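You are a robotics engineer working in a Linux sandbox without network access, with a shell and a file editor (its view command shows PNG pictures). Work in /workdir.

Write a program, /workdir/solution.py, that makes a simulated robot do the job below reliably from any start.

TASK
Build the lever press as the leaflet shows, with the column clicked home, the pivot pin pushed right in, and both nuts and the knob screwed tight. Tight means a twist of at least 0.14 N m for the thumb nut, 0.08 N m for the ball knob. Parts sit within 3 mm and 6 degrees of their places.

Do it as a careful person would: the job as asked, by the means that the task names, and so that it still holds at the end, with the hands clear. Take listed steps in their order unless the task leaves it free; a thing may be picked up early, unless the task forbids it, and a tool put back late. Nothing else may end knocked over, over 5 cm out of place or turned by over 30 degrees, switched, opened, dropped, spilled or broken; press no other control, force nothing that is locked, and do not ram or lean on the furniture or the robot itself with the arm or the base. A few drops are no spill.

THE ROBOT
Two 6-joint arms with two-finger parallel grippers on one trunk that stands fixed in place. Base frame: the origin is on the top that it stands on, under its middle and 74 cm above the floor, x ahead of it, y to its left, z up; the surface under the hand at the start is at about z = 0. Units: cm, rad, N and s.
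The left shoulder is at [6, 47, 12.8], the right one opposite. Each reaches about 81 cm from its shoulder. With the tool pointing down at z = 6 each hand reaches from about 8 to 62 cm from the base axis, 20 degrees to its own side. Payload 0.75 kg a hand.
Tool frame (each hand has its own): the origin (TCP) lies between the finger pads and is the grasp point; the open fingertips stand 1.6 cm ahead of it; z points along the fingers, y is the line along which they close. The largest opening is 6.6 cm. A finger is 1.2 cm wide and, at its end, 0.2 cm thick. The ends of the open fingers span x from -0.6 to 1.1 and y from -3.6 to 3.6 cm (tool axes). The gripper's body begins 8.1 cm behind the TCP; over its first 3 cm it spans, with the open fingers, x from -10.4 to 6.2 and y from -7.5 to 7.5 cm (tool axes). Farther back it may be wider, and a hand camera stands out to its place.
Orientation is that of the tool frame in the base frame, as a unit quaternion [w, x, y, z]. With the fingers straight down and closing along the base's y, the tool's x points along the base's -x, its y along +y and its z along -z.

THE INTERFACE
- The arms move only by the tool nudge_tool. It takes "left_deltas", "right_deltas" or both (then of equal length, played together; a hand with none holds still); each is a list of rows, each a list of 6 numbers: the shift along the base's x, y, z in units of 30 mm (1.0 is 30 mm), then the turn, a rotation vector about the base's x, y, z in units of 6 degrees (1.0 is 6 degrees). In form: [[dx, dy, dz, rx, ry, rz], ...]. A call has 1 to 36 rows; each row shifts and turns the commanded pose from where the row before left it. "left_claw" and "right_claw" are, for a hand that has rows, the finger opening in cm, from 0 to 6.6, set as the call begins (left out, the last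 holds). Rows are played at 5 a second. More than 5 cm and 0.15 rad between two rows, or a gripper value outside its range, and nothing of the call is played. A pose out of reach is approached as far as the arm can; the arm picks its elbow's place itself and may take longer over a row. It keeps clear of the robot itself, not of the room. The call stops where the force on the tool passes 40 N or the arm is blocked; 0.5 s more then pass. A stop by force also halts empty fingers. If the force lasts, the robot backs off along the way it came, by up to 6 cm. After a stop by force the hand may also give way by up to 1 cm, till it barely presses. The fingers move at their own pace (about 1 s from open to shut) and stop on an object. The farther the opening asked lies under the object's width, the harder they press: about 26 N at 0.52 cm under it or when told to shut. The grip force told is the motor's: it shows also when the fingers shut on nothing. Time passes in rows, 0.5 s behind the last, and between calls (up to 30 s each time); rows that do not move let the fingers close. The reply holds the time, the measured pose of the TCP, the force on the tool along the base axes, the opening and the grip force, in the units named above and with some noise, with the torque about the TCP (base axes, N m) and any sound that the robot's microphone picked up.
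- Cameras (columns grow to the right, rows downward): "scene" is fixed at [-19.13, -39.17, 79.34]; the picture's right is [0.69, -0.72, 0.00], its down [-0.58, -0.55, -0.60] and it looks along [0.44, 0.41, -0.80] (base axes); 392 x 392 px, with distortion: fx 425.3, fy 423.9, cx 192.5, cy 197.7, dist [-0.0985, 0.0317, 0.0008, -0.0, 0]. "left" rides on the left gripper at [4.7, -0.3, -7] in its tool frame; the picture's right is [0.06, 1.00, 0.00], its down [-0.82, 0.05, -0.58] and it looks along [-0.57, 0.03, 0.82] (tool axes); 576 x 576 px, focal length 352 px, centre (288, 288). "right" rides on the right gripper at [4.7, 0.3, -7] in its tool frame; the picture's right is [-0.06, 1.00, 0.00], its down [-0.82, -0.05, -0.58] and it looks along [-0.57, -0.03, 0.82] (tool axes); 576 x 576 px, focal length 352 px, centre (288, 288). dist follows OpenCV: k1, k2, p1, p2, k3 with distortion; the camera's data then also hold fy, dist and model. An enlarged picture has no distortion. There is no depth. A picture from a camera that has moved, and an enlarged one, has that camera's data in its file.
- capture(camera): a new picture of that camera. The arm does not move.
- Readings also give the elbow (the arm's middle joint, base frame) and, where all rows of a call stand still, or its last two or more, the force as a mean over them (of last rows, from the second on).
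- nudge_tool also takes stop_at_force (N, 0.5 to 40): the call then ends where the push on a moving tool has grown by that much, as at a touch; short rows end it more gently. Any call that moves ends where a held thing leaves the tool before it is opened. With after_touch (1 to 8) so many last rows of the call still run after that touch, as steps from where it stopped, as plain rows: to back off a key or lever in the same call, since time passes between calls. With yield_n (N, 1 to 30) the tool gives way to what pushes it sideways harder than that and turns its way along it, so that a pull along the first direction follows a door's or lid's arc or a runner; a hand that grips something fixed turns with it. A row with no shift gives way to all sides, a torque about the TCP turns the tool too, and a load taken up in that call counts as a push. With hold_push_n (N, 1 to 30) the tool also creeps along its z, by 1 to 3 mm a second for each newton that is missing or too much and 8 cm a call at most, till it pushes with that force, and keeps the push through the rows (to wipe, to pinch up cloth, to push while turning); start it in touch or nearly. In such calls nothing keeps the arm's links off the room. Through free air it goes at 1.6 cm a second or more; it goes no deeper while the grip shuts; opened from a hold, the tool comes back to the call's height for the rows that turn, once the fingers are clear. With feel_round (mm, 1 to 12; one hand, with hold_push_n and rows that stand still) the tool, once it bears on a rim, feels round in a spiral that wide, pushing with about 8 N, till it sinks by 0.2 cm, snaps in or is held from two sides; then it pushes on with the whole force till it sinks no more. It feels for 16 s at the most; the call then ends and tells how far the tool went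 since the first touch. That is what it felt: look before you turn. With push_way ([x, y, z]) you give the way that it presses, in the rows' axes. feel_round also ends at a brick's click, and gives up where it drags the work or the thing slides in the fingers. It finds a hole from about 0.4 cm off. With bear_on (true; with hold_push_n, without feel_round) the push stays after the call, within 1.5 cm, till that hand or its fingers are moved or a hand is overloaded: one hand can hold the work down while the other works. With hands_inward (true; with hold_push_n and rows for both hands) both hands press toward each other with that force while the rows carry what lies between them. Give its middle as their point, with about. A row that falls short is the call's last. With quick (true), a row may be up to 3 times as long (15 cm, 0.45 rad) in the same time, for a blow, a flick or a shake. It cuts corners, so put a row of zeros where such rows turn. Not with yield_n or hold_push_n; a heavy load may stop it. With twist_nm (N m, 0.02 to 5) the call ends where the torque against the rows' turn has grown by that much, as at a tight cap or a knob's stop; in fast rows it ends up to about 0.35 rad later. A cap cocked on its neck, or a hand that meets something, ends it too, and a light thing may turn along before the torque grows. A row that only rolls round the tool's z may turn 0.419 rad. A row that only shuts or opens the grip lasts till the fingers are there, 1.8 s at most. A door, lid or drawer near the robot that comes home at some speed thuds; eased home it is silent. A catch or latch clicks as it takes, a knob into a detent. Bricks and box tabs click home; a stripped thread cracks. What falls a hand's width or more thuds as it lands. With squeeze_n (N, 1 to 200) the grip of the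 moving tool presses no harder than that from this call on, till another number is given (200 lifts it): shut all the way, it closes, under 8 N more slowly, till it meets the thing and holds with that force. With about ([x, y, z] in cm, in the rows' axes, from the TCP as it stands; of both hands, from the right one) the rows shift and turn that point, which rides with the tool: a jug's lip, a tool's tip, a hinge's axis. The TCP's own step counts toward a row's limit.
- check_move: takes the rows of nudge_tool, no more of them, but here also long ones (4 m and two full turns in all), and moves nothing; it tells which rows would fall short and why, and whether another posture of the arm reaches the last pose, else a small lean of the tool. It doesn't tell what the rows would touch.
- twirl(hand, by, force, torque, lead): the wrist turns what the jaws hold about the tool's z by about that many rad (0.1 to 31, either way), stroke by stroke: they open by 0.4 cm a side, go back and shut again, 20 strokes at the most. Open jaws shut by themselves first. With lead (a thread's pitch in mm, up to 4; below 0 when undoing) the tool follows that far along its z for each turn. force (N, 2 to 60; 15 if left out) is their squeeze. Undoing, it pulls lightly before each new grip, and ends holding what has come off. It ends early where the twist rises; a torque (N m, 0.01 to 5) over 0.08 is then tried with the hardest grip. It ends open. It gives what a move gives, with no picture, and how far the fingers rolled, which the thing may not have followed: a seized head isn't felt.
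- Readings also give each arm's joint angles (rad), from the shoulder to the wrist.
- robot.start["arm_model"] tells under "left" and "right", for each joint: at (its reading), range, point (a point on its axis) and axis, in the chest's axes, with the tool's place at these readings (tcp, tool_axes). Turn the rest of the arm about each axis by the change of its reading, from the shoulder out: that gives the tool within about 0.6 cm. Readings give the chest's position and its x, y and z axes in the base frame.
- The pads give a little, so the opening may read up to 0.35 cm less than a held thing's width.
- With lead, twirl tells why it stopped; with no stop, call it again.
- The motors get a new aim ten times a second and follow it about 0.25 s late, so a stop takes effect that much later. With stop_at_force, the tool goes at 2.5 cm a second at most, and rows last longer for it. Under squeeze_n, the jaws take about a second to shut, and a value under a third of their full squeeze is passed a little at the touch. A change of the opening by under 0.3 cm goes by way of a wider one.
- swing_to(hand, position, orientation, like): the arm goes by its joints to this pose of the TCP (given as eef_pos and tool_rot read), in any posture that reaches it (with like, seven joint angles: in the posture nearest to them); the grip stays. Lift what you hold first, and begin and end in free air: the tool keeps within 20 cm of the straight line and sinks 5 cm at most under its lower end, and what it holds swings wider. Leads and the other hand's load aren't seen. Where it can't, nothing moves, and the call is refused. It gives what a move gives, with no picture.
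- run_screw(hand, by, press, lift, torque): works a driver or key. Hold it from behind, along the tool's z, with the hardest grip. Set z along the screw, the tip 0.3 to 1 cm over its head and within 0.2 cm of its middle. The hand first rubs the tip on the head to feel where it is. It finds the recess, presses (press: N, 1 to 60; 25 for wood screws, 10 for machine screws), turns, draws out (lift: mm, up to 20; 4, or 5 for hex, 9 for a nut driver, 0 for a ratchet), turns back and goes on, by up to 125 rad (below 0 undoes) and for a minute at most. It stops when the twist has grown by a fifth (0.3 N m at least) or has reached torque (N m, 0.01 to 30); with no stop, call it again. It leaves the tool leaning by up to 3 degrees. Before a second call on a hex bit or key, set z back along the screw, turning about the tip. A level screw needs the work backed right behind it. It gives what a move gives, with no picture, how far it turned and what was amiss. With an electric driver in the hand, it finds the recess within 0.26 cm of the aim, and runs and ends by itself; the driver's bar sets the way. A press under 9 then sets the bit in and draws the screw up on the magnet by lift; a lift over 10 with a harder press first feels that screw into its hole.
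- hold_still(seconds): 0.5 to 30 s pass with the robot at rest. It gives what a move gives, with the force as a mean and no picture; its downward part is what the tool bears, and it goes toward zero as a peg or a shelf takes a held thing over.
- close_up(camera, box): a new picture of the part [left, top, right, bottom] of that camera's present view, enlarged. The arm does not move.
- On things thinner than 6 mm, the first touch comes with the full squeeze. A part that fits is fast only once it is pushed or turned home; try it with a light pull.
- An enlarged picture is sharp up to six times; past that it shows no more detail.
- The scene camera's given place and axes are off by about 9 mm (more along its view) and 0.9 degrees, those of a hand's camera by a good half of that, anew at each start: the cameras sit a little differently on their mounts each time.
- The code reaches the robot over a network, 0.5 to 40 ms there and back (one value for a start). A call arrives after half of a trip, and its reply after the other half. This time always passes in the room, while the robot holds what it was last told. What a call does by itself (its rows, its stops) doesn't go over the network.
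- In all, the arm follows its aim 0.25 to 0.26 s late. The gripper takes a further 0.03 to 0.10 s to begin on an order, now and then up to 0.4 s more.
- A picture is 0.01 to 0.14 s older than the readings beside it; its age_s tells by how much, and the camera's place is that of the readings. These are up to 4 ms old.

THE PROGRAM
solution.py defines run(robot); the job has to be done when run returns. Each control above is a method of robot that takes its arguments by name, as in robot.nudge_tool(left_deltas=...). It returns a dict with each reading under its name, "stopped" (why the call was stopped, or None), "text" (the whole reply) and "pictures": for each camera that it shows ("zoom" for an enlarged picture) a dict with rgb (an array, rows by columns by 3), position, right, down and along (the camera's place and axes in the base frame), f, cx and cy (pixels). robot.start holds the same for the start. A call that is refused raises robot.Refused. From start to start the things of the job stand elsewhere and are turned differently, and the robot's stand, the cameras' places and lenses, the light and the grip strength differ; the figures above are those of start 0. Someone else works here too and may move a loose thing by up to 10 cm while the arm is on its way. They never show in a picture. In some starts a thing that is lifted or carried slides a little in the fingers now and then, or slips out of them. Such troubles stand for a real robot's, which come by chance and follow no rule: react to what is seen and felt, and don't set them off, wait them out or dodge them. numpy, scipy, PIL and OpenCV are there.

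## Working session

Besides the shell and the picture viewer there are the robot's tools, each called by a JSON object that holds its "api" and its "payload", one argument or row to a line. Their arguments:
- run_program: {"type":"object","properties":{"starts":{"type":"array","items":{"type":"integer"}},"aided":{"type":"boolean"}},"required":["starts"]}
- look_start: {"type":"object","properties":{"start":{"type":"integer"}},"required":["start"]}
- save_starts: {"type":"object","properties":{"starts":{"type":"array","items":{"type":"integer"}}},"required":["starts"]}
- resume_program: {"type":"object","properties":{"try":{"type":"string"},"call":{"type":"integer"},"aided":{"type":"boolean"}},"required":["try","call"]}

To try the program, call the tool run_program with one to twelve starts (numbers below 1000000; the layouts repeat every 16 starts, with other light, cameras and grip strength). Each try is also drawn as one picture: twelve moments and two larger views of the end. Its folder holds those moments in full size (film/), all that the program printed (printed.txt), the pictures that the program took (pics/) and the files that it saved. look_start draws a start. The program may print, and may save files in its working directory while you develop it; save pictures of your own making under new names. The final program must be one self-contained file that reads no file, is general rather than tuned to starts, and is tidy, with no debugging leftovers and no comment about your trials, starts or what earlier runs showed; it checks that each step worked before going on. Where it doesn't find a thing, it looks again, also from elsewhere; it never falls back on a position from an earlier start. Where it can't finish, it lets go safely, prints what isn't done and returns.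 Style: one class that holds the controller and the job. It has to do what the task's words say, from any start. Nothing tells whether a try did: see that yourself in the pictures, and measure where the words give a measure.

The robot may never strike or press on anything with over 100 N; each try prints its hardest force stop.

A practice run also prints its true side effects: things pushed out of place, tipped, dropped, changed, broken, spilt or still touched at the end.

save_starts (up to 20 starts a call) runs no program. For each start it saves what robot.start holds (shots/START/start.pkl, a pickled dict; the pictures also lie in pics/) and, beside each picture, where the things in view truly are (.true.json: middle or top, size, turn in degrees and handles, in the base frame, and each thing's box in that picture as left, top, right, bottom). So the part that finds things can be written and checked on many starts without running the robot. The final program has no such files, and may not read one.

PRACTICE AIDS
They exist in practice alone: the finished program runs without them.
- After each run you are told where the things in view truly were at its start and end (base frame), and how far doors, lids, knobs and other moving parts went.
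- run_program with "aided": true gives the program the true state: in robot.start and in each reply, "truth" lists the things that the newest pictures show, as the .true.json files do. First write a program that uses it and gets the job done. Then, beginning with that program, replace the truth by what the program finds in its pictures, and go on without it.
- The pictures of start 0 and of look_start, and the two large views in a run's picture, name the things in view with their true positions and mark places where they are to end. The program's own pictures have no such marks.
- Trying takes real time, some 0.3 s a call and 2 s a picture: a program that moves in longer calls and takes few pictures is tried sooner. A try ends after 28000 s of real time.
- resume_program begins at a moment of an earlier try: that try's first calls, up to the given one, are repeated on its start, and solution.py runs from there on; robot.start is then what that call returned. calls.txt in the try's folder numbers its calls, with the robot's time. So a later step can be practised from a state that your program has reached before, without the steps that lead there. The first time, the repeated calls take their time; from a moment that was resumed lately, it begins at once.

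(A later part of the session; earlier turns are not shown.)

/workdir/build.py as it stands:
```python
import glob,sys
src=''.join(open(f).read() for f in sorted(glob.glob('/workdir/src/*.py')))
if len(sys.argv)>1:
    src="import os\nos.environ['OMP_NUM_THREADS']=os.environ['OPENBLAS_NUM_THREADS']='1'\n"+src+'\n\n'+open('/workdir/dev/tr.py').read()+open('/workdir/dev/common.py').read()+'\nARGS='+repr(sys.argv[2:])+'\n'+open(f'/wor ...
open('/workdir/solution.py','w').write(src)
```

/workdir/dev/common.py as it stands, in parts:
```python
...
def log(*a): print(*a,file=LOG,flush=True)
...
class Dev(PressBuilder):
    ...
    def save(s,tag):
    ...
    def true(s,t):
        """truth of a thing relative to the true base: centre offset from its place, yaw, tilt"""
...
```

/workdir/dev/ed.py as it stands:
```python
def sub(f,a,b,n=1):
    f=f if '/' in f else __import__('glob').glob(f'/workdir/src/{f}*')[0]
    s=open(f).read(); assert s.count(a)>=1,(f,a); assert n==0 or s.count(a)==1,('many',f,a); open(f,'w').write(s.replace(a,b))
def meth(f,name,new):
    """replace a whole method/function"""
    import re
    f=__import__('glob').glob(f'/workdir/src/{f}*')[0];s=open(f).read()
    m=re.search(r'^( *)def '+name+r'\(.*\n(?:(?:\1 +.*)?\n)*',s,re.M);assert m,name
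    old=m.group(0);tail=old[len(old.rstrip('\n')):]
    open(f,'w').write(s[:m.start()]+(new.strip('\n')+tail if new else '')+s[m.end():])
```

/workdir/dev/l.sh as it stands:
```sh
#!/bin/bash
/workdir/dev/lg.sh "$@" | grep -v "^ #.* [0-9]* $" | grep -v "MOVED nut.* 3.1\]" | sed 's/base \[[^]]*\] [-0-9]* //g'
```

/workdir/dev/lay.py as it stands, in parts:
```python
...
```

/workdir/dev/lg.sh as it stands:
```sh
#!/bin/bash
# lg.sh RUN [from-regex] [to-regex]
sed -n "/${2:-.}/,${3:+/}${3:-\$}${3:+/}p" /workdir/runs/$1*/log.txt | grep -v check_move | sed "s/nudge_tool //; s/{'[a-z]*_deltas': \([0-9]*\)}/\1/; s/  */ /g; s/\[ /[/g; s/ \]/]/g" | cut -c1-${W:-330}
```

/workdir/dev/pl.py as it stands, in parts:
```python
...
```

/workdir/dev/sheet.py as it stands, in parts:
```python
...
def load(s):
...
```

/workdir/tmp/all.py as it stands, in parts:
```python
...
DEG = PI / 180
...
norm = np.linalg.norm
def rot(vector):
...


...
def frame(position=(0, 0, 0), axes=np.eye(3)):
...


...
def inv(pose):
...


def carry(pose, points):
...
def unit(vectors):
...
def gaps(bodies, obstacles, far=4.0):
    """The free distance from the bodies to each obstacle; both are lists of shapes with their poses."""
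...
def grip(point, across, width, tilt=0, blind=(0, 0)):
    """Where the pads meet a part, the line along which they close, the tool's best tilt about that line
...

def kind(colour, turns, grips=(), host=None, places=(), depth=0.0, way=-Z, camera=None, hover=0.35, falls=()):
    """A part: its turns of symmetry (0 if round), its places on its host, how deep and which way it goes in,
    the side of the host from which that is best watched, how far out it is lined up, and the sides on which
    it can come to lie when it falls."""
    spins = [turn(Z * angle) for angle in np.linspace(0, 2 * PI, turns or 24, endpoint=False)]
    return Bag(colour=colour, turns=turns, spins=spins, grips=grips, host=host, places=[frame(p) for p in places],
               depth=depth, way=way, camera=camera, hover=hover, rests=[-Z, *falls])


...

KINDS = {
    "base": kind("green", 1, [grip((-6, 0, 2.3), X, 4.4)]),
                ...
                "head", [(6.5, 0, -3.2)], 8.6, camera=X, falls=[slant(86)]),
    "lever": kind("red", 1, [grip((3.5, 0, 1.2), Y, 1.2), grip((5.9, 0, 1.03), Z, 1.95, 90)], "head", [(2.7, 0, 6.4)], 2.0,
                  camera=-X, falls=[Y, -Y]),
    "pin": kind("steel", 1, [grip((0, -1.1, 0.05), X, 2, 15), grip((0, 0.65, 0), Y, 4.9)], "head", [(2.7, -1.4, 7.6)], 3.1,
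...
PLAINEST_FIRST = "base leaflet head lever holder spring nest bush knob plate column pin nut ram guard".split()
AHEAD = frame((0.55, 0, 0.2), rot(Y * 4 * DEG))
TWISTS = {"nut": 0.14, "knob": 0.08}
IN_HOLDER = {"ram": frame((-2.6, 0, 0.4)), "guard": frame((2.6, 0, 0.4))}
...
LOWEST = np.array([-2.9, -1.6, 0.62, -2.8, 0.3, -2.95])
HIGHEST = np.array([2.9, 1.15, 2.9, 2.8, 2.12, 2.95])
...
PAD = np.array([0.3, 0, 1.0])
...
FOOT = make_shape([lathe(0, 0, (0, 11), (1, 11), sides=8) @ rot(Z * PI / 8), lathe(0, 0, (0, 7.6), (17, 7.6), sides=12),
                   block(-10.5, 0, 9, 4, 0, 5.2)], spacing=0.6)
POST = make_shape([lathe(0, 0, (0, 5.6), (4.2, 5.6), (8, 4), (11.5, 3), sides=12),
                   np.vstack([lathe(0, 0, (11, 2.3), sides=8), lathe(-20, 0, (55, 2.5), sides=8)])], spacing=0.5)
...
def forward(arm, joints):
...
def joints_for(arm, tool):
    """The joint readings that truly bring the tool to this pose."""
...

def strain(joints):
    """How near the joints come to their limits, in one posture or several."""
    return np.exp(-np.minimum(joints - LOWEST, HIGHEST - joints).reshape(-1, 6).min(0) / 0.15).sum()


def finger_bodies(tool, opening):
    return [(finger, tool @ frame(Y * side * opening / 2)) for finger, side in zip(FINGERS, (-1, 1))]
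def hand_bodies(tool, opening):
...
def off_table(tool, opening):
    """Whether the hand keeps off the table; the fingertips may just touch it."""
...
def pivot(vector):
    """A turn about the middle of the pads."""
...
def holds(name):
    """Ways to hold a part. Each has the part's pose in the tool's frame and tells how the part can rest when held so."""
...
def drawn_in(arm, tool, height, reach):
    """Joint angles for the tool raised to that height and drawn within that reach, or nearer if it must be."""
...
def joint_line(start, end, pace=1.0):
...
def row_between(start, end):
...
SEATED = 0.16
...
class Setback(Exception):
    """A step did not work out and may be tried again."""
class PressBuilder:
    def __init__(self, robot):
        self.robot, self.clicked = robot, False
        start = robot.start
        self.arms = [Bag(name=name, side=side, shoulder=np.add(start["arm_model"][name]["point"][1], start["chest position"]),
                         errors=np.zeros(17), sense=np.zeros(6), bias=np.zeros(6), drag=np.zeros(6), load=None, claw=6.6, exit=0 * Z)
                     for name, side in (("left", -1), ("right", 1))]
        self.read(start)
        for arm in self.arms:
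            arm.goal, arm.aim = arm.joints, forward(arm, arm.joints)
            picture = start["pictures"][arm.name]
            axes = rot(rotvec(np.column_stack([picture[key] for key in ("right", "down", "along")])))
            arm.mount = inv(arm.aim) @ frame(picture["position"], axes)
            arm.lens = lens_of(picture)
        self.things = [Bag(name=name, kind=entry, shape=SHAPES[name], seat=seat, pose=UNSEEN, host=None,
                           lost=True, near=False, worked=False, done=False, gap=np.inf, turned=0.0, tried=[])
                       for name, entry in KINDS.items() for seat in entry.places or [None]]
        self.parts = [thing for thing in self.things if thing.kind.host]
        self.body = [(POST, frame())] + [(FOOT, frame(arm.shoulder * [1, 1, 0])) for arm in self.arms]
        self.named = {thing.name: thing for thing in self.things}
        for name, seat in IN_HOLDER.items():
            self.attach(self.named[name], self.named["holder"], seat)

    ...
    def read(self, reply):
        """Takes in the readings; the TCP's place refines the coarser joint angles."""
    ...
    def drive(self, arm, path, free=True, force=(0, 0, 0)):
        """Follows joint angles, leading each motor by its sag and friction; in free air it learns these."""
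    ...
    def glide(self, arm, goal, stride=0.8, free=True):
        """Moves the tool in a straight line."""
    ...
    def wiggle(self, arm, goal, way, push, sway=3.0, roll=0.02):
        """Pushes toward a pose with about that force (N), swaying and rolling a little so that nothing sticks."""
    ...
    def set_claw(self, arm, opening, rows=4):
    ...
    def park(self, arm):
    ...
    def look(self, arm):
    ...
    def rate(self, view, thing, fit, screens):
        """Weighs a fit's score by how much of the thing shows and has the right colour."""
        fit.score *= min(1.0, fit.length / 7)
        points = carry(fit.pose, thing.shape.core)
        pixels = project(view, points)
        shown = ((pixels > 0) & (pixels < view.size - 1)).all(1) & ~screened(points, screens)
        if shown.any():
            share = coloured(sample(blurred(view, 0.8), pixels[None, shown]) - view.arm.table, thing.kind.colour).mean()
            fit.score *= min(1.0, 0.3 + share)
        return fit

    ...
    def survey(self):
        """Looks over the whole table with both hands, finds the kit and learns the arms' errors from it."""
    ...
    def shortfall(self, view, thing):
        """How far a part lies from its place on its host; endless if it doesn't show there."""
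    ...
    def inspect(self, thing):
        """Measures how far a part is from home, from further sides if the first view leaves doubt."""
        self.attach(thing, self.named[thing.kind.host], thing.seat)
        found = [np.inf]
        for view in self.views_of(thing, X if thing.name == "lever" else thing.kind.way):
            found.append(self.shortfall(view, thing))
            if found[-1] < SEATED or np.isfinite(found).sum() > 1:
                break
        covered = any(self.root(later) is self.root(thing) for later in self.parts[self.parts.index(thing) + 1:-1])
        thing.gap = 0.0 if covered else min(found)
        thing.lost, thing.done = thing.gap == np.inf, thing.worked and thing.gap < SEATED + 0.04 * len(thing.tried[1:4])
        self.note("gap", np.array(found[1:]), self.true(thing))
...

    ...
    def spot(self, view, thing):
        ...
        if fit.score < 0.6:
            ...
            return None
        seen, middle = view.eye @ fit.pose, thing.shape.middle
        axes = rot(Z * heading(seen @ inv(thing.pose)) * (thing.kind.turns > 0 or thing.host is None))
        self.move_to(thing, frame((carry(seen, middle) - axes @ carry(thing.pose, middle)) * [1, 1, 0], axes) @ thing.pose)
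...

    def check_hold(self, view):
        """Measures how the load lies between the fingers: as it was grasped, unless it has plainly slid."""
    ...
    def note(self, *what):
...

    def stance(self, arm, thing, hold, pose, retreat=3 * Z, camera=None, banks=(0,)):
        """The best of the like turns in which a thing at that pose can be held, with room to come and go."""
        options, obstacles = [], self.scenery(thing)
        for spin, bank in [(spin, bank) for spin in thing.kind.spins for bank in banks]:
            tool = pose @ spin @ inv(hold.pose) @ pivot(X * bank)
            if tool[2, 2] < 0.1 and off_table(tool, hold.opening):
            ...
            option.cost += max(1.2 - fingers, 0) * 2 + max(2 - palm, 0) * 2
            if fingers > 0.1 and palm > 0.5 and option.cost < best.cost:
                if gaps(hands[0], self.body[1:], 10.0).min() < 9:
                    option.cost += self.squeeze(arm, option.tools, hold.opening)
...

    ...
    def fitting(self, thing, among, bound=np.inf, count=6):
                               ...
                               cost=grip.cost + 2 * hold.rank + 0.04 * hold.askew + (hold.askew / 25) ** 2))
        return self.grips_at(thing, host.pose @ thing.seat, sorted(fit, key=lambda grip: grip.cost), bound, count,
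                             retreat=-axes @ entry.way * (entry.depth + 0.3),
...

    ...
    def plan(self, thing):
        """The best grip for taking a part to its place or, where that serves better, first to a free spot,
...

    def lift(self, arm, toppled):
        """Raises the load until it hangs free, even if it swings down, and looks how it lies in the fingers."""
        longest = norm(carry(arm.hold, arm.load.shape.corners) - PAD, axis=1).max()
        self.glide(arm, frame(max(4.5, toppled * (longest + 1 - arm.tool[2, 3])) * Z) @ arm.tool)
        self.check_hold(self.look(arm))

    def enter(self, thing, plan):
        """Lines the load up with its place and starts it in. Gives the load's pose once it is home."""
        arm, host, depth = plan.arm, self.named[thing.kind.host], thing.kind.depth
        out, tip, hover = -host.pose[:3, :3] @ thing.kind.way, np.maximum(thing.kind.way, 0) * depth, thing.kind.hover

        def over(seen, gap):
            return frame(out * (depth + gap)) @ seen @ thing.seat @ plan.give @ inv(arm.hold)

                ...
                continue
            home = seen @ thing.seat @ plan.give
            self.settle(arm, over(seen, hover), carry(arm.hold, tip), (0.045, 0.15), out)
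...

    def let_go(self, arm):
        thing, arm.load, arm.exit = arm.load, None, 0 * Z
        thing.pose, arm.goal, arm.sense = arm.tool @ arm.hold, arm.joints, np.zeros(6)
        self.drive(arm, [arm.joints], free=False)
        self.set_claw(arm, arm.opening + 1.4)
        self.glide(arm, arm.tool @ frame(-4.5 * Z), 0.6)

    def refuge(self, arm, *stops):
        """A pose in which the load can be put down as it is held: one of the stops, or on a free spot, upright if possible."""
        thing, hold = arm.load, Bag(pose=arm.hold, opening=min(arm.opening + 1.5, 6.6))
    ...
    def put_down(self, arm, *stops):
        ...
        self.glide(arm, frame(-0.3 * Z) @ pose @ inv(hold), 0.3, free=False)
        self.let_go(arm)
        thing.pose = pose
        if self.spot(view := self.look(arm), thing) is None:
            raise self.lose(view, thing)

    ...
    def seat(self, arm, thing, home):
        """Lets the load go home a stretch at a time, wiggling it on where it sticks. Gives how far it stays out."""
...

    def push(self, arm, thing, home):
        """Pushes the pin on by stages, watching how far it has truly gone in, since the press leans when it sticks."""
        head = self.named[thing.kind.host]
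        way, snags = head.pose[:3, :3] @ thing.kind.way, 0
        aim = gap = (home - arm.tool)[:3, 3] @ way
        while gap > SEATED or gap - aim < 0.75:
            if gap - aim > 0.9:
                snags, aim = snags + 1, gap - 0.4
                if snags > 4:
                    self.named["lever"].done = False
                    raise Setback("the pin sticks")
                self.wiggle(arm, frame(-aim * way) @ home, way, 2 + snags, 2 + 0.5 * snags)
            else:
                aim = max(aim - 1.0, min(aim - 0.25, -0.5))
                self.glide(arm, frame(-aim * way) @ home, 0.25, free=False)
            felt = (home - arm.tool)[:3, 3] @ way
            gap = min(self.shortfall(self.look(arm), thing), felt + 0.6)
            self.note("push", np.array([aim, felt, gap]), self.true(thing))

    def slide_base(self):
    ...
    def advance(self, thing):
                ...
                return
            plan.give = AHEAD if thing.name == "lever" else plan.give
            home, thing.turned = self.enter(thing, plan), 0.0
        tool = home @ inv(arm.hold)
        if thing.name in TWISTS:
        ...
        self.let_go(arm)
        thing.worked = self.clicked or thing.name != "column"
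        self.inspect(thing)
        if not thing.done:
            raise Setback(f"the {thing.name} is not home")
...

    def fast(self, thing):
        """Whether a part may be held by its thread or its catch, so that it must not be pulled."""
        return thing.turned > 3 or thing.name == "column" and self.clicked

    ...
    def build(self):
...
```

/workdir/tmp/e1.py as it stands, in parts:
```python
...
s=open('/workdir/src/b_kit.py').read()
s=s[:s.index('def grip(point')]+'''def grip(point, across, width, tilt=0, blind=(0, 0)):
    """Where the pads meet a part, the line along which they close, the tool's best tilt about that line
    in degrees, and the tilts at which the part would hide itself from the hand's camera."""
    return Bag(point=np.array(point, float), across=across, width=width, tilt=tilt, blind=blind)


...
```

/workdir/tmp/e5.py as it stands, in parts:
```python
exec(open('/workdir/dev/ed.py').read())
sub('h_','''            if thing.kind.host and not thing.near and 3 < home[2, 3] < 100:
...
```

```bash
cd /workdir
cat > dev/p24.py <<'E'
import re
def run(robot):
    b=Dev(robot,'053_start24','nut');arm=b.arms[0];t=[t for t in b.parts if t.name=='nut' and not t.done][0]
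    b.park(arm)
    for claw in (3.7,2.9):
      b.set_claw(arm,claw)
      for tilt in (30,40,50,60):
        for bank in ((-.2,0,.2) if claw>3 else (0,)):
          out=[]
          for yaw in (-15,0,15,30):
            hold=[h for h in holds('nut') if h.tilt==tilt and h.rank==0][0]
            tool=frame(t.pose[:3,3],rot(Z*yaw*DEG))@inv(hold.pose)@pivot(X*bank)
            path=joint_line(arm.goal,drawn_in(arm,tool@frame(-6*Z),24,70),5)+[joints_for(arm,tool@frame(-k*Z)) for k in (6,0)]
            poses=[arm.aim]+[forward(arm,j) for j in path]
            r=robot.check_move(left_deltas=[row_between(*two).tolist() for two in zip(poses,poses[1:])])['text']
            m=re.search(r'short by ([\d.]+)',r)
            out.append('%d:%s(%.1f)'%(yaw,m.group(1) if m else 'ok',gaps(hand_bodies(tool,claw)[:2],b.body).min()))
          print(claw,tilt,bank,off_table(tool,claw),tool[:3,2],*out)
E
python3 build.py p24
```

```text
(no output)
```

{"api": "resume_program", "payload": {
  "try": "053_start24",
  "call": 237,
  "aided": true
}}

```text
start 24: the program ran to its end; ended at 357 s after 68 calls; force stops 0; side effects: none; picture: runs/056_start24/film.png
truly, at the start (base frame, cm): press base middle [24.8, -3.5, 1.9], turned -140.0 degrees; die plate middle [2.9, 8.7, 0.5], turned -82.0 degrees; brass nest middle [25.8, 11.7, 1.2], turned -42.0 degrees; press head middle [44.5, 26.4, 4.4], turned 67.0 degrees; return spring middle [39.8, -29.2, 1.1], turned 167.0 degrees; steel ram middle [34.4, -18.3, 5.2], turned -84.0 degrees; finger guard middle [34.9, -23.4, 3.4], turned -84.0 degrees; red lever middle [21.9, -23.7, 1.6], turned -136.0 degrees; pivot pin middle [8.7, -30.2, 0.9], turned -73.0 degrees; thumb nut middle [12.2, 30.8, 0.7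], turned -29.0 degrees; thumb nut middle [8.8, 35.6, 0.7], turned -19.0 degrees; square column middle [27.2, 21.6, 5.6], turned -48.0 degrees; ball knob middle [22.4, -36.2, 1.4], turned 164.0 degrees; wooden holder middle [34.7, -20.9, 1.5], turned -84.0 degrees; leaflet middle [55.1, -4.5, 13.3], turned -89.0 degrees
truly, at the end (base frame, cm): press base middle [24.8, -3.5, 1.9], turned -140.0 degrees; die plate middle [24.4, -3.8, 1.9], turned 40.0 degrees; brass nest middle [25.8, 11.7, 1.2], turned -42.0 degrees; press head middle [44.5, 26.4, 4.4], turned 67.0 degrees; guide bush middle [40.8, -33.6, 1.9], turned 152.0 degrees; return spring middle [39.8, -29.2, 1.1], turned 167.0 degrees; steel ram middle [34.4, -18.3, 5.2], turned -84.0 degrees; finger guard middle [34.9, -23.4, 3.4], turned -84.0 degrees; red lever middle [21.9, -23.7, 1.6], turned -136.0 degrees; pivot pin middle [8.7, -30.2, 0.9], turned -73.0 degrees; thumb nut middle [22.3, -1.3, 3.1], turned -54.0 degrees; thumb nut middle [8.8, 35.6, 0.7], turned -19.0 degrees; square column middle [27.2, 21.6, 5.6], turned -48.0 degrees; ball knob middle [22.4, -36.2, 1.4], turned 164.0 degrees; wooden holder middle [34.7, -20.9, 1.5], turned -84.0 degrees
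3.7 30 -0.2 False [-0.07  0.52 -0.85] -15:3.1(-0.4) 0:ok(-0.0) 15:ok(0.0) 30:ok(0.0)
3.7 30 0 True [-0.25  0.43 -0.87] -15:1.5(-0.3) 0:ok(0.1) 15:ok(-0.2) 30:ok(-0.3)
3.7 30 0.2 False [-0.42  0.33 -0.85] -15:ok(0.0) 0:ok(0.1) 15:ok(-0.4) 30:1.0(-0.4)
3.7 40 -0.2 True [-0.14  0.64 -0.75] -15:2.2(-0.5) 0:ok(-0.1) 15:ok(0.1) 30:ok(0.1)
3.7 40 0 True [-0.32  0.56 -0.77] -15:0.5(-0.2) 0:ok(0.1) 15:ok(-0.2) 30:ok(-0.2)
3.7 40 0.2 True [-0.49  0.45 -0.75] -15:ok(0.1) 0:ok(0.0) 15:ok(-0.5) 30:ok(-0.5)
3.7 50 -0.2 False [-0.2   0.75 -0.63] -15:0.9(-0.3) 0:ok(-0.2) 15:ok(0.2) 30:ok(0.2)
3.7 50 0 False [-0.38  0.66 -0.64] -15:ok(-0.0) 0:ok(0.1) 15:ok(-0.0) 30:ok(-0.1)
3.7 50 0.2 False [-0.55  0.55 -0.63] -15:ok(0.2) 0:ok(0.0) 15:ok(-0.3) 30:ok(-0.3)
3.7 60 -0.2 False [-0.25  0.83 -0.49] -15:ok(-0.1) 0:ok(-0.1) 15:ok(0.3) 30:ok(0.1)
3.7 60 0 False [-0.43  0.75 -0.5 ] -15:ok(0.1) 0:ok(0.1) 15:ok(0.1) 30:ok(-0.2)
3.7 60 0.2 False [-0.6   0.64 -0.49] -15:ok(0.3) 0:ok(0.0) 15:ok(-0.1) 30:ok(-0.1)
2.9 30 0 True [-0.25  0.43 -0.87] -15:1.0(-0.2) 0:ok(0.1) 15:ok(-0.2) 30:ok(-0.3)
2.9 40 0 True [-0.32  0.56 -0.77] -15:ok(-0.2) 0:ok(0.1) 15:ok(-0.2) 30:ok(-0.2)
2.9 50 0 False [-0.38  0.66 -0.64] -15:ok(-0.0) 0:ok(0.1) 15:ok(-0.0) 30:ok(-0.0)
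2.9 60 0 False [-0.43  0.75 -0.5 ] -15:ok(0.1) 0:ok(0.1) 15:ok(0.1) 30:ok(-0.0)
```

```bash
cd /workdir; cp -r src tmp/src_056; cat > tmp/e.py <<'E'
exec(open('/workdir/dev/ed.py').read())
sub('b_','''AHEAD = frame((0.55, 0, 0.2), rot(Y * 4 * DEG))
''','')
sub('b_','''camera=None, hover=0.35, falls=()):
    """A part: its turns of symmetry (0 if round), its places on its host, how deep and which way it goes in,
    the side of the host from which that is best watched, how far out it is lined up, and the sides on which
    it can come to lie when it falls."""''','''camera=None, hover=0.35, lead=frame(), falls=()):
    """A part: its turns of symmetry (0 if round), its places on its host, how deep and which way it goes in,
    the side of the host from which that is best watched, how far out and how far askew it is lined up,
    and the sides on which it can come to lie when it falls."""''')
sub('b_','hover=hover, rests','hover=hover, lead=lead, rests')
sub('b_','''KINDS = {''','''def cocked(degrees, shift):
    """The lever raised by that much about the rear edge of the fork's floor, and shifted along itself."""
    return frame((-1.1, 0, 0.4), rot(-Y * degrees * DEG)) @ frame((1.1 + shift, 0, -0.4))


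KINDS = {''')
sub('b_','''[grip((3.5, 0, 1.2), Y, 1.2), grip''','''[grip((3.5, 0, 1.2), Y, 1.2, 8), grip''')
sub('b_','camera=-X, falls=[Y, -Y]),','camera=-X, lead=cocked(20, -0.45), falls=[Y, -Y]),')
meth('d_','strain','''
def strain(joints):
    """How near the joints come to their limits, in one posture or several. A stretched elbow counts most."""
    nearness = np.exp((LOWEST - joints) / 0.15) * [1, 1, 5, 1, 1, 1] + np.exp((joints - HIGHEST) / 0.15)
    return nearness.reshape(-1, 6).max(0).sum()
''')
sub('d_','''        self.body = [(POST, frame())] + [(FOOT, frame(arm.shoulder * [1, 1, 0])) for arm in self.arms]
''','') if 0 else sub('e_','''        self.body = [(POST, frame())] + [(FOOT, frame(arm.shoulder * [1, 1, 0])) for arm in self.arms]
''','')
meth('f_','scenery','''
    def feet(self):
        return [(FOOT, frame((arm.shoulder + arm.errors[12:15]) * [1, 1, 0])) for arm in self.arms]

    def scenery(self, *without):
        """Shapes and poses of all that stands on the table."""
        things = [(t.shape, t.pose) for t in self.things if t.pose is not None and t not in without]
        return [*things, (POST, frame()), *self.feet()]
''')
sub('f_','min(1.0, 0.3 + share)','min(1.0, 0.3 + 0.3 * thing.worked + share)')
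sub('g_','self.body[1:]','self.feet()')
sub('g_','''    def stance(self, arm, thing, hold, pose, retreat=3 * Z, camera=None, banks=(0,)):''','''    def sidestep(self, thing, pose):
        """The shift that draws a thing clear of an arm's foot, against which it would jam if lifted straight."""
        shifts = [unit((pose - foot)[:3, 3] * [1, 1, 0]) for _, foot in self.feet()]
        return np.clip(1.5 - gaps([(thing.shape, pose)], self.feet()), 0, 1.5) @ shifts

    def stance(self, arm, thing, hold, pose, retreat=None, camera=None, banks=(0,)):''')
sub('g_','''        options, obstacles = [], self.scenery(thing)
''','''        options, obstacles = [], self.scenery(thing)
        retreat = 3 * Z + self.sidestep(thing, pose) if retreat is None else retreat
''')
sub('g_','if fingers > 0.1 and','if fingers > 0 and')
sub('g_','host.pose @ thing.seat, sorted(fit','host.pose @ thing.seat @ entry.lead, sorted(fit')
sub('g_','@ seen @ thing.seat @ plan.give @ inv(arm.hold)','@ seen @ seat @ inv(arm.hold)')
sub('g_','home = seen @ thing.seat @ plan.give','home = seen @ seat')
sub('g_','''thing.kind.hover

''','''thing.kind.hover
        seat, thing.gap, thing.turned = thing.seat @ thing.kind.lead @ plan.give, np.inf, 0.0

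''')
meth('g_','lift','''
    def lift(self, arm, toppled):
        """Raises the load until it hangs free, even if it swings down, and looks how it lies in the fingers."""
        longest = norm(carry(arm.hold, arm.load.shape.corners) - PAD, axis=1).max()
        aside = self.sidestep(arm.load, arm.tool @ arm.hold)
        if norm(aside) > 0.3:
            self.glide(arm, frame(1.2 * aside + 0.4 * Z) @ arm.tool, 0.5, free=False)
        self.glide(arm, frame(max(4.5, toppled * (longest + 1 - arm.tool[2, 3])) * Z) @ arm.tool)
        self.check_hold(self.look(arm))
''')
meth('g_','let_go','''
    def let_go(self, arm):
        """Opens the fingers and draws back. The load counts as missing until it has been seen again."""
        thing, arm.load, arm.exit = arm.load, None, 0 * Z
        thing.pose, thing.lost, arm.goal, arm.sense = arm.tool @ arm.hold, True, arm.joints, np.zeros(6)
        self.drive(arm, [arm.joints], free=False)
        self.set_claw(arm, arm.opening + 1.4)
        self.glide(arm, arm.tool @ frame(-4.5 * Z), 0.6)
''')
sub('f_','''        seen, middle = view.eye @ fit.pose, thing.shape.middle
''','''        seen, middle, thing.lost = view.eye @ fit.pose, thing.shape.middle, False
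''')
sub('f_','''        found = [np.inf]
''','''        found, thing.lost = [np.inf], True
''')
meth('h_','hook','''
    def hook(self, arm, thing, start):
        """Lowers the lever tail first behind its place, draws it on until its notch catches on the fork, and lays it down.
        The hand does not turn with it, so the drag of the pads keeps its tail down."""
        tool, home, pad = start @ inv(arm.hold), start @ inv(thing.kind.lead), carry(inv(arm.hold), PAD)
        if self.seat(arm, thing, tool) > 0.4:
            raise Setback("the lever sticks in the fork")
        for stage in (cocked(14, 0.25), cocked(7, 0.25), cocked(0, 0.1)):
            self.glide(arm, frame(carry(home @ stage, pad) - carry(start, pad)) @ tool, 0.15, free=False)
            self.note("hook", carry(inv(home), carry(arm.tool, PAD)) - carry(stage, pad), self.true(thing))
''')
meth('h_','push','''
    def push(self, arm, thing, home):
        """Pushes the pin on by stages, watching how far it has truly gone in, since the press leans when it sticks."""
        way, snags = self.named[thing.kind.host].pose[:3, :3] @ thing.kind.way, 0
        aim = thing.gap = (home - arm.tool)[:3, 3] @ way
        while (thing.gap > SEATED or thing.gap - aim < 0.75) and snags < 5:
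            if thing.gap - aim > 0.9:
                snags, aim = snags + 1, thing.gap - 0.4
                self.wiggle(arm, frame(-aim * way) @ home, way, min(2 + snags, 6), 2 + 0.4 * snags)
            else:
                aim = max(aim - 1.0, min(aim - 0.25, -0.5))
                self.glide(arm, frame(-aim * way) @ home, 0.25, free=False)
            felt = (home - arm.tool)[:3, 3] @ way
            thing.gap = min(self.shortfall(self.look(arm), thing), felt + 0.6)
            self.note("push", np.array([aim, felt, thing.gap]), self.true(thing))
        if not self.fast(thing):
            self.named["lever"].done = False
            raise Setback("the pin sticks")
''')
sub('h_','''            plan.give = AHEAD if thing.name == "lever" else plan.give
            home, thing.turned = self.enter(thing, plan), 0.0
''','''            home = self.enter(thing, plan)
''')
sub('h_','''        self.let_go(arm)
        thing.worked = self.clicked or thing.name != "column"
''','''        thing.worked = self.clicked or thing.name != "column"
        self.let_go(arm)
''')
sub('h_','''thing.turned > 3 or thing.name == "column" and self.clicked''','''thing.turned > 3 or thing.name == "column" and self.clicked or thing.name == "pin" and thing.gap < 1.6''')
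E
python3 tmp/e.py; grep -n "self.body" src/*.py
cat > dev/hk.py <<'E'
def run(robot):
    b=Dev(robot);b.survey();b.save('survey');L=b.named['lever'];b.finish=lambda m:None
    for t in b.parts: t.done=t.name in('plate','nut','nest','guard','lever','pin','knob')
    b.build();b.save('pre');enter=b.enter;rng=np.random.default_rng(int(abs(L.pose[0,3])*100))
    try:
        for k in range(5):
            err=np.array([[0,.25,-.25,.3,-.2][k],0,[0,0,0,.25,-.25][k]*rng.choice([-1,1])])
            def e(t,p):
                if t is L: p.give=inv(t.kind.lead)@frame(err*(len(t.tried)<2))@t.kind.lead
                return enter(t,p)
            b.enter=e;L.done=False;L.tried=[];log('   TRIAL',k,err);b.build()
        b.named['pin'].done=False;b.build()
    except Exception: log(traceback.format_exc());print('CRASH')
    b.save('end')
E
python3 dev/pl.py 8 14 3; python3 build.py hk
```

```text
8 [24.8 -3.5] -140 plate:l>10.2/0,-40 nut:l2.4/0,0 nut:l>8.2/0,30 nest:l2.6/0,0 guard:r2.3/0,0 column:l1.6/0,0 head:l>5.2/0,0 bush:r4.9/0,0 spring:r1.8/0,0 ram:r1.8/0,-8 lever:r6.6/0,16 pin:r3.6/0,16 knob:r0.5/0,0 12
14 [15.7 -0.8] -110 plate:l2.7/0,0 nut:l2.1/0,0 nut:l2.5/0,0 nest:l2.1/0,0 guard:r2.3/0,0 column:l0.2/0,0 head:l>5.5/0,30 bush:r4.9/0,0 spring:r1.6/0,0 ram:r1.6/0,-8 lever:r>5.6/0,8 pin:r>7.9/1,30 knob:r0.6/0,0 11
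3 [26.6  3. ] 35 plate:l2.5/0,0 nut:l2.3/0,0 nut:l2.4/0,0 nest:l2.0/0,0 guard:r5.7/1,16 column:l0.8/0,0 head:l2.3/0,0 bush:r7.1/0,16 spring:r>5.0/0,0 ram:r>11.0/0,-8 lever:r3.6/0,0 pin:r6.1/0,0 knob:r>5.2/0,8 13
```

{"api": "run_program", "payload": {
  "starts": [16,27,29,30,24,19,21,23],
  "aided": true
}}

```text
start 16: the program ran to its end; ended at 559 s after 374 calls; force stops 0; side effects: none; picture: runs/057_start16/film.png
truly, at the start (base frame, cm): press base middle [24.8, 2.8, 1.9], turned 65.0 degrees; die plate middle [17.4, 36.9, 0.5], turned 162.0 degrees; brass nest middle [10.0, 11.2, 1.2], turned -175.0 degrees; press head middle [42.6, 33.4, 4.4], turned -74.0 degrees; guide bush middle [33.4, -14.0, 1.9], turned 13.0 degrees; return spring middle [17.1, -10.8, 1.1], turned 49.0 degrees; steel ram middle [24.3, -18.5, 5.2], turned -85.0 degrees; finger guard middle [24.7, -23.7, 3.4], turned -85.0 degrees; red lever middle [9.9, -14.9, 1.6], turned -61.0 degrees; pivot pin middle [25.1, -31.0, 0.9], turned -62.0 degrees; thumb nut middle [15.6, 26.9, 0.7], turned -116.0 degrees; square column middle [26.3, 26.1, 5.6], turned -47.0 degrees; ball knob middle [10.9, -30.5, 1.4], turned 51.0 degrees; wooden holder middle [24.5, -21.1, 1.5], turned -85.0 degrees; leaflet middle [49.6, 3.2, 13.3], turned -94.0 degrees
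truly, at the end (base frame, cm): press base middle [24.1, 0.4, 1.9], turned 57.0 degrees; die plate middle [17.4, 36.9, 0.5], turned 162.0 degrees; brass nest middle [10.0, 11.2, 1.2], turned -175.0 degrees; press head middle [22.7, -1.8, 14.8], turned 57.0 degrees; guide bush middle [24.4, 0.8, 12.1], turned 73.0 degrees; return spring middle [24.4, 0.9, 14.6], turned 63.0 degrees; steel ram middle [24.4, 0.8, 11.9], turned -107.0 degrees; finger guard middle [24.7, -23.8, 3.4], turned -84.0 degrees; red lever middle [24.7, 1.4, 18.3], turned 58.0 degrees; pivot pin middle [25.1, -31.0, 0.9], turned -62.0 degrees; thumb nut middle [15.6, 26.9, 0.7], turned -116.0 degrees; square column middle [20.9, -4.6, 7.0], turned 57.0 degrees; ball knob middle [10.9, -30.5, 1.4], turned 51.0 degrees; wooden holder middle [24.4, -21.2, 1.5], turned -84.0 degrees; leaflet middle [49.6, 3.2, 13.3], turned -94.0 degrees
CRASH

start 27: the program ran to its end; ended at 636 s after 434 calls; force stops 0; side effects: none; picture: runs/057_start27/film.png
truly, at the start (base frame, cm): press base middle [22.9, -13.6, 1.9], turned 76.0 degrees; die plate middle [16.2, 17.5, 0.5], turned 138.0 degrees; brass nest middle [25.4, 32.4, 1.2], turned 22.0 degrees; press head middle [38.8, 15.9, 4.4], turned 129.0 degrees; guide bush middle [28.4, 3.9, 1.9], turned 91.0 degrees; return spring middle [37.0, -3.0, 1.1], turned 129.0 degrees; steel ram middle [41.6, -24.8, 5.2], turned -101.0 degrees; finger guard middle [40.6, -29.9, 3.4], turned -101.0 degrees; red lever middle [33.2, -21.0, 1.6], turned -90.0 degrees; pivot pin middle [17.3, -28.2, 0.9], turned -85.0 degrees; thumb nut middle [18.6, 31.3, 0.7], turned 117.0 degrees; thumb nut middle [34.1, 44.3, 0.7], turned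 -52.0 degrees; square column middle [40.4, 24.2, 5.6], turned -75.0 degrees; ball knob middle [19.3, -40.4, 1.4], turned -141.0 degrees; wooden holder middle [41.1, -27.3, 1.5], turned -101.0 degrees; leaflet middle [57.2, 9.3, 13.3], turned -91.0 degrees
truly, at the end (base frame, cm): press base middle [22.9, -13.6, 1.9], turned 76.0 degrees; die plate middle [16.2, 17.5, 0.5], turned 138.0 degrees; brass nest middle [25.4, 32.4, 1.2], turned 22.0 degrees; press head middle [22.2, -16.2, 14.8], turned 76.0 degrees; guide bush middle [23.0, -13.0, 12.1], turned -61.0 degrees; return spring middle [22.9, -13.0, 14.6], turned -20.0 degrees; steel ram middle [22.9, -13.0, 11.9], turned 135.0 degrees; finger guard middle [40.5, -30.0, 3.4], turned -100.0 degrees; red lever middle [23.2, -12.5, 18.3], turned 76.0 degrees; pivot pin middle [17.3, -28.2, 0.9], turned -85.0 degrees; thumb nut middle [18.6, 31.3, 0.7], turned 117.0 degrees; thumb nut middle [34.1, 44.3, 0.7], turned -52.0 degrees; square column middle [21.4, -19.4, 7.0], turned -104.0 degrees; ball knob middle [19.3, -40.4, 1.4], turned -141.0 degrees; wooden holder middle [41.0, -27.4, 1.5], turned -100.0 degrees
Setback: the lever has slid in the fingers.
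CRASH

start 29: the program ran to its end; ended at 619 s after 489 calls; force stops 0; side effects: none; picture: runs/057_start29/film.png
truly, at the start (base frame, cm): press base middle [25.4, 3.1, 1.9], turned 92.0 degrees; die plate middle [42.0, 10.6, 0.5], turned -156.0 degrees; brass nest middle [33.3, 33.2, 1.2], turned 108.0 degrees; press head middle [51.7, 37.5, 4.4], turned 79.0 degrees; guide bush middle [28.5, -47.0, 1.9], turned -72.0 degrees; return spring middle [14.6, -25.9, 1.1], turned 69.0 degrees; steel ram middle [36.6, -8.4, 5.2], turned -76.0 degrees; finger guard middle [37.9, -13.5, 3.4], turned -76.0 degrees; red lever middle [26.2, -15.3, 1.6], turned 130.0 degrees; pivot pin middle [35.3, -32.8, 0.9], turned -107.0 degrees; thumb nut middle [34.0, 19.2, 0.7], turned -39.0 degrees; thumb nut middle [19.2, 38.6, 0.7], turned -96.0 degrees; square column middle [54.8, 23.5, 5.6], turned -99.0 degrees; ball knob middle [28.1, -37.1, 1.4], turned -53.0 degrees; wooden holder middle [37.3, -10.9, 1.5], turned -76.0 degrees; leaflet middle [59.0, -1.6, 13.3], turned -94.0 degrees
truly, at the end (base frame, cm): press base middle [16.1, 0.3, 1.9], turned 64.0 degrees; die plate middle [42.0, 10.6, 0.5], turned -156.0 degrees; brass nest middle [33.3, 33.2, 1.2], turned 108.0 degrees; press head middle [14.9, -2.1, 14.8], turned 64.0 degrees; guide bush middle [16.3, 0.7, 12.1], turned 171.0 degrees; return spring middle [16.3, 0.8, 14.6], turned -122.0 degrees; steel ram middle [16.3, 0.7, 11.9], turned -56.0 degrees; finger guard middle [37.9, -13.5, 3.4], turned -75.0 degrees; red lever middle [16.6, 1.4, 18.3], turned 64.0 degrees; pivot pin middle [35.3, -32.8, 0.9], turned -107.0 degrees; thumb nut middle [34.0, 19.2, 0.7], turned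 -39.0 degrees; thumb nut middle [19.2, 38.6, 0.7], turned -96.0 degrees; square column middle [13.5, -5.1, 7.0], turned -116.0 degrees; ball knob middle [28.1, -37.1, 1.4], turned -53.0 degrees; wooden holder middle [37.2, -11.0, 1.5], turned -75.0 degrees; leaflet middle [59.0, -1.6, 13.3], turned -94.0 degrees
Setback: the lever has slid in the fingers.
CRASH

start 30: the program ran to its end; ended at 808 s after 713 calls; force stops 2, the hardest at 40 N; side effects: none; picture: runs/057_start30/film.png
truly, at the start (base frame, cm): press base middle [15.7, -0.8, 1.9], turned -110.0 degrees; die plate middle [5.0, 23.1, 0.5], turned 88.0 degrees; brass nest middle [33.1, 5.7, 1.2], turned -58.0 degrees; press head middle [18.5, 41.1, 4.4], turned 39.0 degrees; guide bush middle [7.6, -21.2, 1.9], turned -52.0 degrees; return spring middle [17.5, -22.7, 1.1], turned -38.0 degrees; steel ram middle [32.9, -28.8, 5.2], turned -60.0 degrees; finger guard middle [35.5, -33.3, 3.4], turned -60.0 degrees; red lever middle [37.2, -8.4, 1.6], turned 154.0 degrees; pivot pin middle [12.1, -35.3, 0.9], turned -119.0 degrees; thumb nut middle [16.9, 19.5, 0.7], turned 35.0 degrees; thumb nut middle [21.9, 33.3, 0.7], turned 153.0 degrees; square column middle [37.1, 16.7, 5.6], turned -57.0 degrees; ball knob middle [20.6, -39.8, 1.4], turned -175.0 degrees; wooden holder middle [34.2, -31.0, 1.5], turned -60.0 degrees; leaflet middle [56.4, -2.8, 13.3], turned -90.0 degrees
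truly, at the end (base frame, cm): press base middle [15.7, -0.8, 1.9], turned -110.0 degrees; die plate middle [5.0, 23.1, 0.5], turned 88.0 degrees; brass nest middle [33.1, 5.7, 1.2], turned -58.0 degrees; press head middle [16.6, 1.7, 14.8], turned -110.0 degrees; guide bush middle [15.5, -1.3, 12.1], turned 177.0 degrees; return spring middle [15.5, -1.3, 14.6], turned -26.0 degrees; steel ram middle [15.5, -1.2, 11.9], turned -20.0 degrees; finger guard middle [35.4, -33.3, 3.4], turned -59.0 degrees; red lever middle [15.3, -1.9, 18.3], turned -110.0 degrees; pivot pin middle [12.1, -35.3, 0.9], turned -119.0 degrees; thumb nut middle [16.9, 19.5, 0.7], turned 35.0 degrees; square column middle [17.7, 4.8, 7.0], turned -110.0 degrees; ball knob middle [20.6, -39.8, 1.4], turned -175.0 degrees; wooden holder middle [34.1, -31.1, 1.5], turned -59.0 degrees
Setback: the left arm was stopped on its way.
Setback: the head is not where it was.
Setback: the bush is not where it was.
CRASH

start 24: the program ran to its end; ended at 492 s after 338 calls; force stops 0; side effects: none; picture: runs/057_start24/film.png
truly, at the start (base frame, cm): press base middle [24.8, -3.5, 1.9], turned -140.0 degrees; die plate middle [2.9, 8.7, 0.5], turned -82.0 degrees; brass nest middle [25.8, 11.7, 1.2], turned -42.0 degrees; press head middle [44.5, 26.4, 4.4], turned 67.0 degrees; return spring middle [39.8, -29.2, 1.1], turned 167.0 degrees; steel ram middle [34.4, -18.3, 5.2], turned -84.0 degrees; finger guard middle [34.9, -23.4, 3.4], turned -84.0 degrees; red lever middle [21.9, -23.7, 1.6], turned -136.0 degrees; pivot pin middle [8.7, -30.2, 0.9], turned -73.0 degrees; thumb nut middle [12.2, 30.8, 0.7], turned -29.0 degrees; thumb nut middle [8.8, 35.6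, 0.7], turned -19.0 degrees; square column middle [27.2, 21.6, 5.6], turned -48.0 degrees; ball knob middle [22.4, -36.2, 1.4], turned 164.0 degrees; wooden holder middle [34.7, -20.9, 1.5], turned -84.0 degrees; leaflet middle [55.1, -4.5, 13.3], turned -89.0 degrees
truly, at the end (base frame, cm): press base middle [17.2, -4.3, 1.9], turned -131.0 degrees; die plate middle [2.9, 8.7, 0.5], turned -82.0 degrees; brass nest middle [25.8, 11.7, 1.2], turned -42.0 degrees; press head middle [19.0, -2.2, 14.8], turned -131.0 degrees; guide bush middle [16.9, -4.6, 12.1], turned -126.0 degrees; return spring middle [16.9, -4.6, 14.6], turned 140.0 degrees; steel ram middle [16.9, -4.6, 11.9], turned -86.0 degrees; finger guard middle [34.9, -23.4, 3.4], turned -84.0 degrees; red lever middle [16.5, -5.2, 18.3], turned -131.0 degrees; pivot pin middle [8.7, -30.2, 0.9], turned -73.0 degrees; thumb nut middle [12.2, 30.8, 0.7], turned -29.0 degrees; thumb nut middle [8.8, 35.6, 0.7], turned -19.0 degrees; square column middle [21.2, 0.3, 7.0], turned -131.0 degrees; wooden holder middle [34.6, -20.9, 1.5], turned -84.0 degrees; leaflet middle [55.1, -4.5, 13.3], turned -89.0 degrees
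CRASH

start 19: the program ran to its end; ended at 535 s after 432 calls; force stops 0; side effects: none; picture: runs/057_start19/film.png
truly, at the start (base frame, cm): press base middle [26.6, 3.0, 1.9], turned 35.0 degrees; die plate middle [52.4, 38.6, 0.5], turned -81.0 degrees; brass nest middle [18.0, 17.9, 1.2], turned 136.0 degrees; press head middle [28.3, 42.1, 4.4], turned -55.0 degrees; guide bush middle [21.6, -37.0, 1.9], turned 160.0 degrees; steel ram middle [37.9, -18.7, 5.2], turned -76.0 degrees; finger guard middle [39.2, -23.8, 3.4], turned -76.0 degrees; red lever middle [29.5, -17.4, 1.6], turned -96.0 degrees; pivot pin middle [34.7, -33.7, 0.9], turned -102.0 degrees; thumb nut middle [13.0, 17.5, 0.7], turned -90.0 degrees; thumb nut middle [7.1, 31.1, 0.7], turned 5.0 degrees; square column middle [47.4, 25.2, 5.6], turned -121.0 degrees; ball knob middle [13.5, -33.8, 1.4], turned 43.0 degrees; wooden holder middle [38.5, -21.2, 1.5], turned -76.0 degrees; leaflet middle [58.2, -4.1, 13.3], turned -92.0 degrees
truly, at the end (base frame, cm): press base middle [18.4, -2.9, 1.9], turned 53.0 degrees; die plate middle [52.4, 38.6, 0.5], turned -81.0 degrees; brass nest middle [18.0, 17.9, 1.2], turned 136.0 degrees; press head middle [16.8, -5.0, 14.8], turned 53.0 degrees; guide bush middle [18.7, -2.4, 12.1], turned 3.0 degrees; return spring middle [18.7, -2.4, 14.6], turned -15.0 degrees; steel ram middle [18.7, -2.4, 11.9], turned 98.0 degrees; finger guard middle [39.2, -23.7, 3.4], turned -76.0 degrees; red lever middle [19.1, -1.9, 18.3], turned 53.0 degrees; thumb nut middle [13.0, 17.5, 0.7], turned -90.0 degrees; thumb nut middle [7.1, 31.1, 0.7], turned 5.0 degrees; square column middle [14.8, -7.7, 7.0], turned 53.0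 degrees; ball knob middle [13.5, -33.8, 1.4], turned 43.0 degrees; wooden holder middle [38.5, -21.2, 1.5], turned -76.0 degrees; leaflet middle [58.2, -4.1, 13.3], turned -92.0 degrees
Setback: the spring is not where it was.
CRASH

start 21: the program ran to its end; ended at 481 s after 468 calls; force stops 0; side effects: none; picture: runs/057_start21/film.png
truly, at the start (base frame, cm): press base middle [30.0, 0.0, 1.9], turned 142.0 degrees; die plate middle [37.6, 41.4, 0.5], turned 46.0 degrees; brass nest middle [44.8, 30.8, 1.2], turned -108.0 degrees; press head middle [31.3, 13.3, 4.4], turned 4.0 degrees; guide bush middle [10.3, -29.8, 1.9], turned 36.0 degrees; return spring middle [21.1, -41.5, 1.1], turned 50.0 degrees; steel ram middle [35.0, -15.5, 5.2], turned -85.0 degrees; finger guard middle [35.5, -20.7, 3.4], turned -85.0 degrees; red lever middle [28.6, -23.9, 1.6], turned -85.0 degrees; pivot pin middle [21.3, -19.5, 0.9], turned -98.0 degrees; thumb nut middle [9.7, 24.2, 0.7], turned 46.0 degrees; thumb nut middle [21.6, 43.5, 0.7], turned -39.0 degrees; square column middle [27.2, 30.5, 5.6], turned -58.0 degrees; ball knob middle [4.7, -31.7, 1.4], turned 118.0 degrees; wooden holder middle [35.3, -18.1, 1.5], turned -85.0 degrees; leaflet middle [54.2, -0.9, 13.3], turned -88.0 degrees
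truly, at the end (base frame, cm): press base middle [18.4, -2.1, 1.9], turned 138.0 degrees; die plate middle [37.6, 41.4, 0.5], turned 46.0 degrees; press head middle [20.4, -3.9, 14.8], turned 138.0 degrees; guide bush middle [18.0, -1.7, 12.1], turned -83.0 degrees; return spring middle [17.9, -1.7, 14.6], turned -9.0 degrees; steel ram middle [18.0, -1.7, 11.9], turned -132.0 degrees; finger guard middle [35.4, -20.8, 3.4], turned -84.0 degrees; red lever middle [17.6, -1.3, 18.3], turned 137.0 degrees; pivot pin middle [21.3, -19.5, 0.9], turned -98.0 degrees; thumb nut middle [9.7, 24.2, 0.7], turned 46.0 degrees; thumb nut middle [21.6, 43.5, 0.7], turned -39.0 degrees; square column middle [22.8, -6.1, 7.0], turned 138.0 degrees; ball knob middle [4.7, -31.7, 1.4], turned 118.0 degrees; wooden holder middle [35.2, -18.2, 1.5], turned -84.0 degrees; leaflet middle [54.2, -0.9, 13.3], turned -88.0 degrees
CRASH

start 23: the program ran to its end; ended at 599 s after 432 calls; force stops 0; side effects: none; picture: runs/057_start23/film.png
truly, at the start (base frame, cm): press base middle [24.2, -1.9, 1.9], turned 52.0 degrees; die plate middle [39.5, 14.0, 0.5], turned -87.0 degrees; brass nest middle [40.4, 41.8, 1.2], turned 10.0 degrees; press head middle [15.2, 19.1, 4.4], turned -93.0 degrees; guide bush middle [51.7, -27.4, 1.9], turned 160.0 degrees; return spring middle [37.4, -4.2, 1.1], turned 124.0 degrees; steel ram middle [42.6, -15.5, 5.2], turned -74.0 degrees; finger guard middle [44.1, -20.5, 3.4], turned -74.0 degrees; red lever middle [31.9, -22.7, 1.6], turned -88.0 degrees; thumb nut middle [24.5, 26.5, 0.7], turned 48.0 degrees; square column middle [43.3, 27.5, 5.6], turned -95.0 degrees; ball knob middle [41.7, -44.3, 1.4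], turned 52.0 degrees; wooden holder middle [43.3, -18.0, 1.5], turned -74.0 degrees; leaflet middle [60.2, 1.5, 13.3], turned -88.0 degrees
truly, at the end (base frame, cm): press base middle [15.0, -4.6, 1.9], turned 40.0 degrees; brass nest middle [40.4, 41.8, 1.2], turned 10.0 degrees; press head middle [12.9, -6.3, 14.8], turned 40.0 degrees; guide bush middle [15.3, -4.2, 12.1], turned -86.0 degrees; return spring middle [15.4, -4.2, 14.6], turned -35.0 degrees; steel ram middle [15.3, -4.2, 11.9], turned 115.0 degrees; finger guard middle [44.0, -20.5, 3.4], turned -74.0 degrees; red lever middle [15.8, -3.8, 18.3], turned 41.0 degrees; pivot pin middle [21.4, -28.6, 0.9], turned -114.0 degrees; thumb nut middle [24.5, 26.5, 0.7], turned 48.0 degrees; thumb nut middle [13.2, 31.8, 0.7], turned -160.0 degrees; square column middle [10.4, -8.4, 7.0], turned -140.0 degrees; ball knob middle [41.7, -44.3, 1.4], turned 52.0 degrees; wooden holder middle [43.3, -18.0, 1.5], turned -74.0 degrees
Setback: the fingers missed the column.
CRASH
```

```bash
cd /workdir; for s in 16 27 29 30 24 19 21 23; do echo "## $s"; dev/l.sh 057_start$s "CHECKPOINT pre" | grep -E "TRIAL|gap|SETBACK|stopped|Error|MOVED lever" | sed 's/ z \[.*//; s/ yaw [-0-9]*//' | cut -c1-90 | tr '\n' ';' | sed 's/TRIAL/\nT/g' | cut -c1-400; echo; done
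```

```text
## 16
 
T 0 [0 0 0]; b.enter=e;L.done=False;L.tried=[];log(' 
T',k,err);b.build();NameError: name 'AHEAD' is not defined;

## 27
 
T 0 [0 0 0]; SETBACK the lever has slid in the fingers; gap [0.04] TRUE [0.08 0.15 -0.1] tilt 1; b.enter=e;L.done=False;L.tried=[];log(' 
T',k,err);b.build();NameError: name 'AHEAD' is not defined;

## 29
 
T 0 [0 0 0]; SETBACK the lever has slid in the fingers; gap [0.05] TRUE [-0.05 -0. -0.1] tilt 1; b.enter=e;L.done=False;L.tried=[];log(' 
T',k,err);b.build();NameError: name 'AHEAD' is not defined;

## 30
 
T 0 [0 0 0]; b.enter=e;L.done=False;L.tried=[];log(' 
T',k,err);b.build();NameError: name 'AHEAD' is not defined;

## 24
 
T 0 [0 0 0]; b.enter=e;L.done=False;L.tried=[];log(' 
T',k,err);b.build();NameError: name 'AHEAD' is not defined;

## 19
 
T 0 [0 0 0]; b.enter=e;L.done=False;L.tried=[];log(' 
T',k,err);b.build();NameError: name 'AHEAD' is not defined;

## 21
 
T 0 [0 0 0]; b.enter=e;L.done=False;L.tried=[];log(' 
T',k,err);b.build();NameError: name 'AHEAD' is not defined;

## 23
 
T 0 [0 0 0]; b.enter=e;L.done=False;L.tried=[];log(' 
T',k,err);b.build();NameError: name 'AHEAD' is not defined;
```

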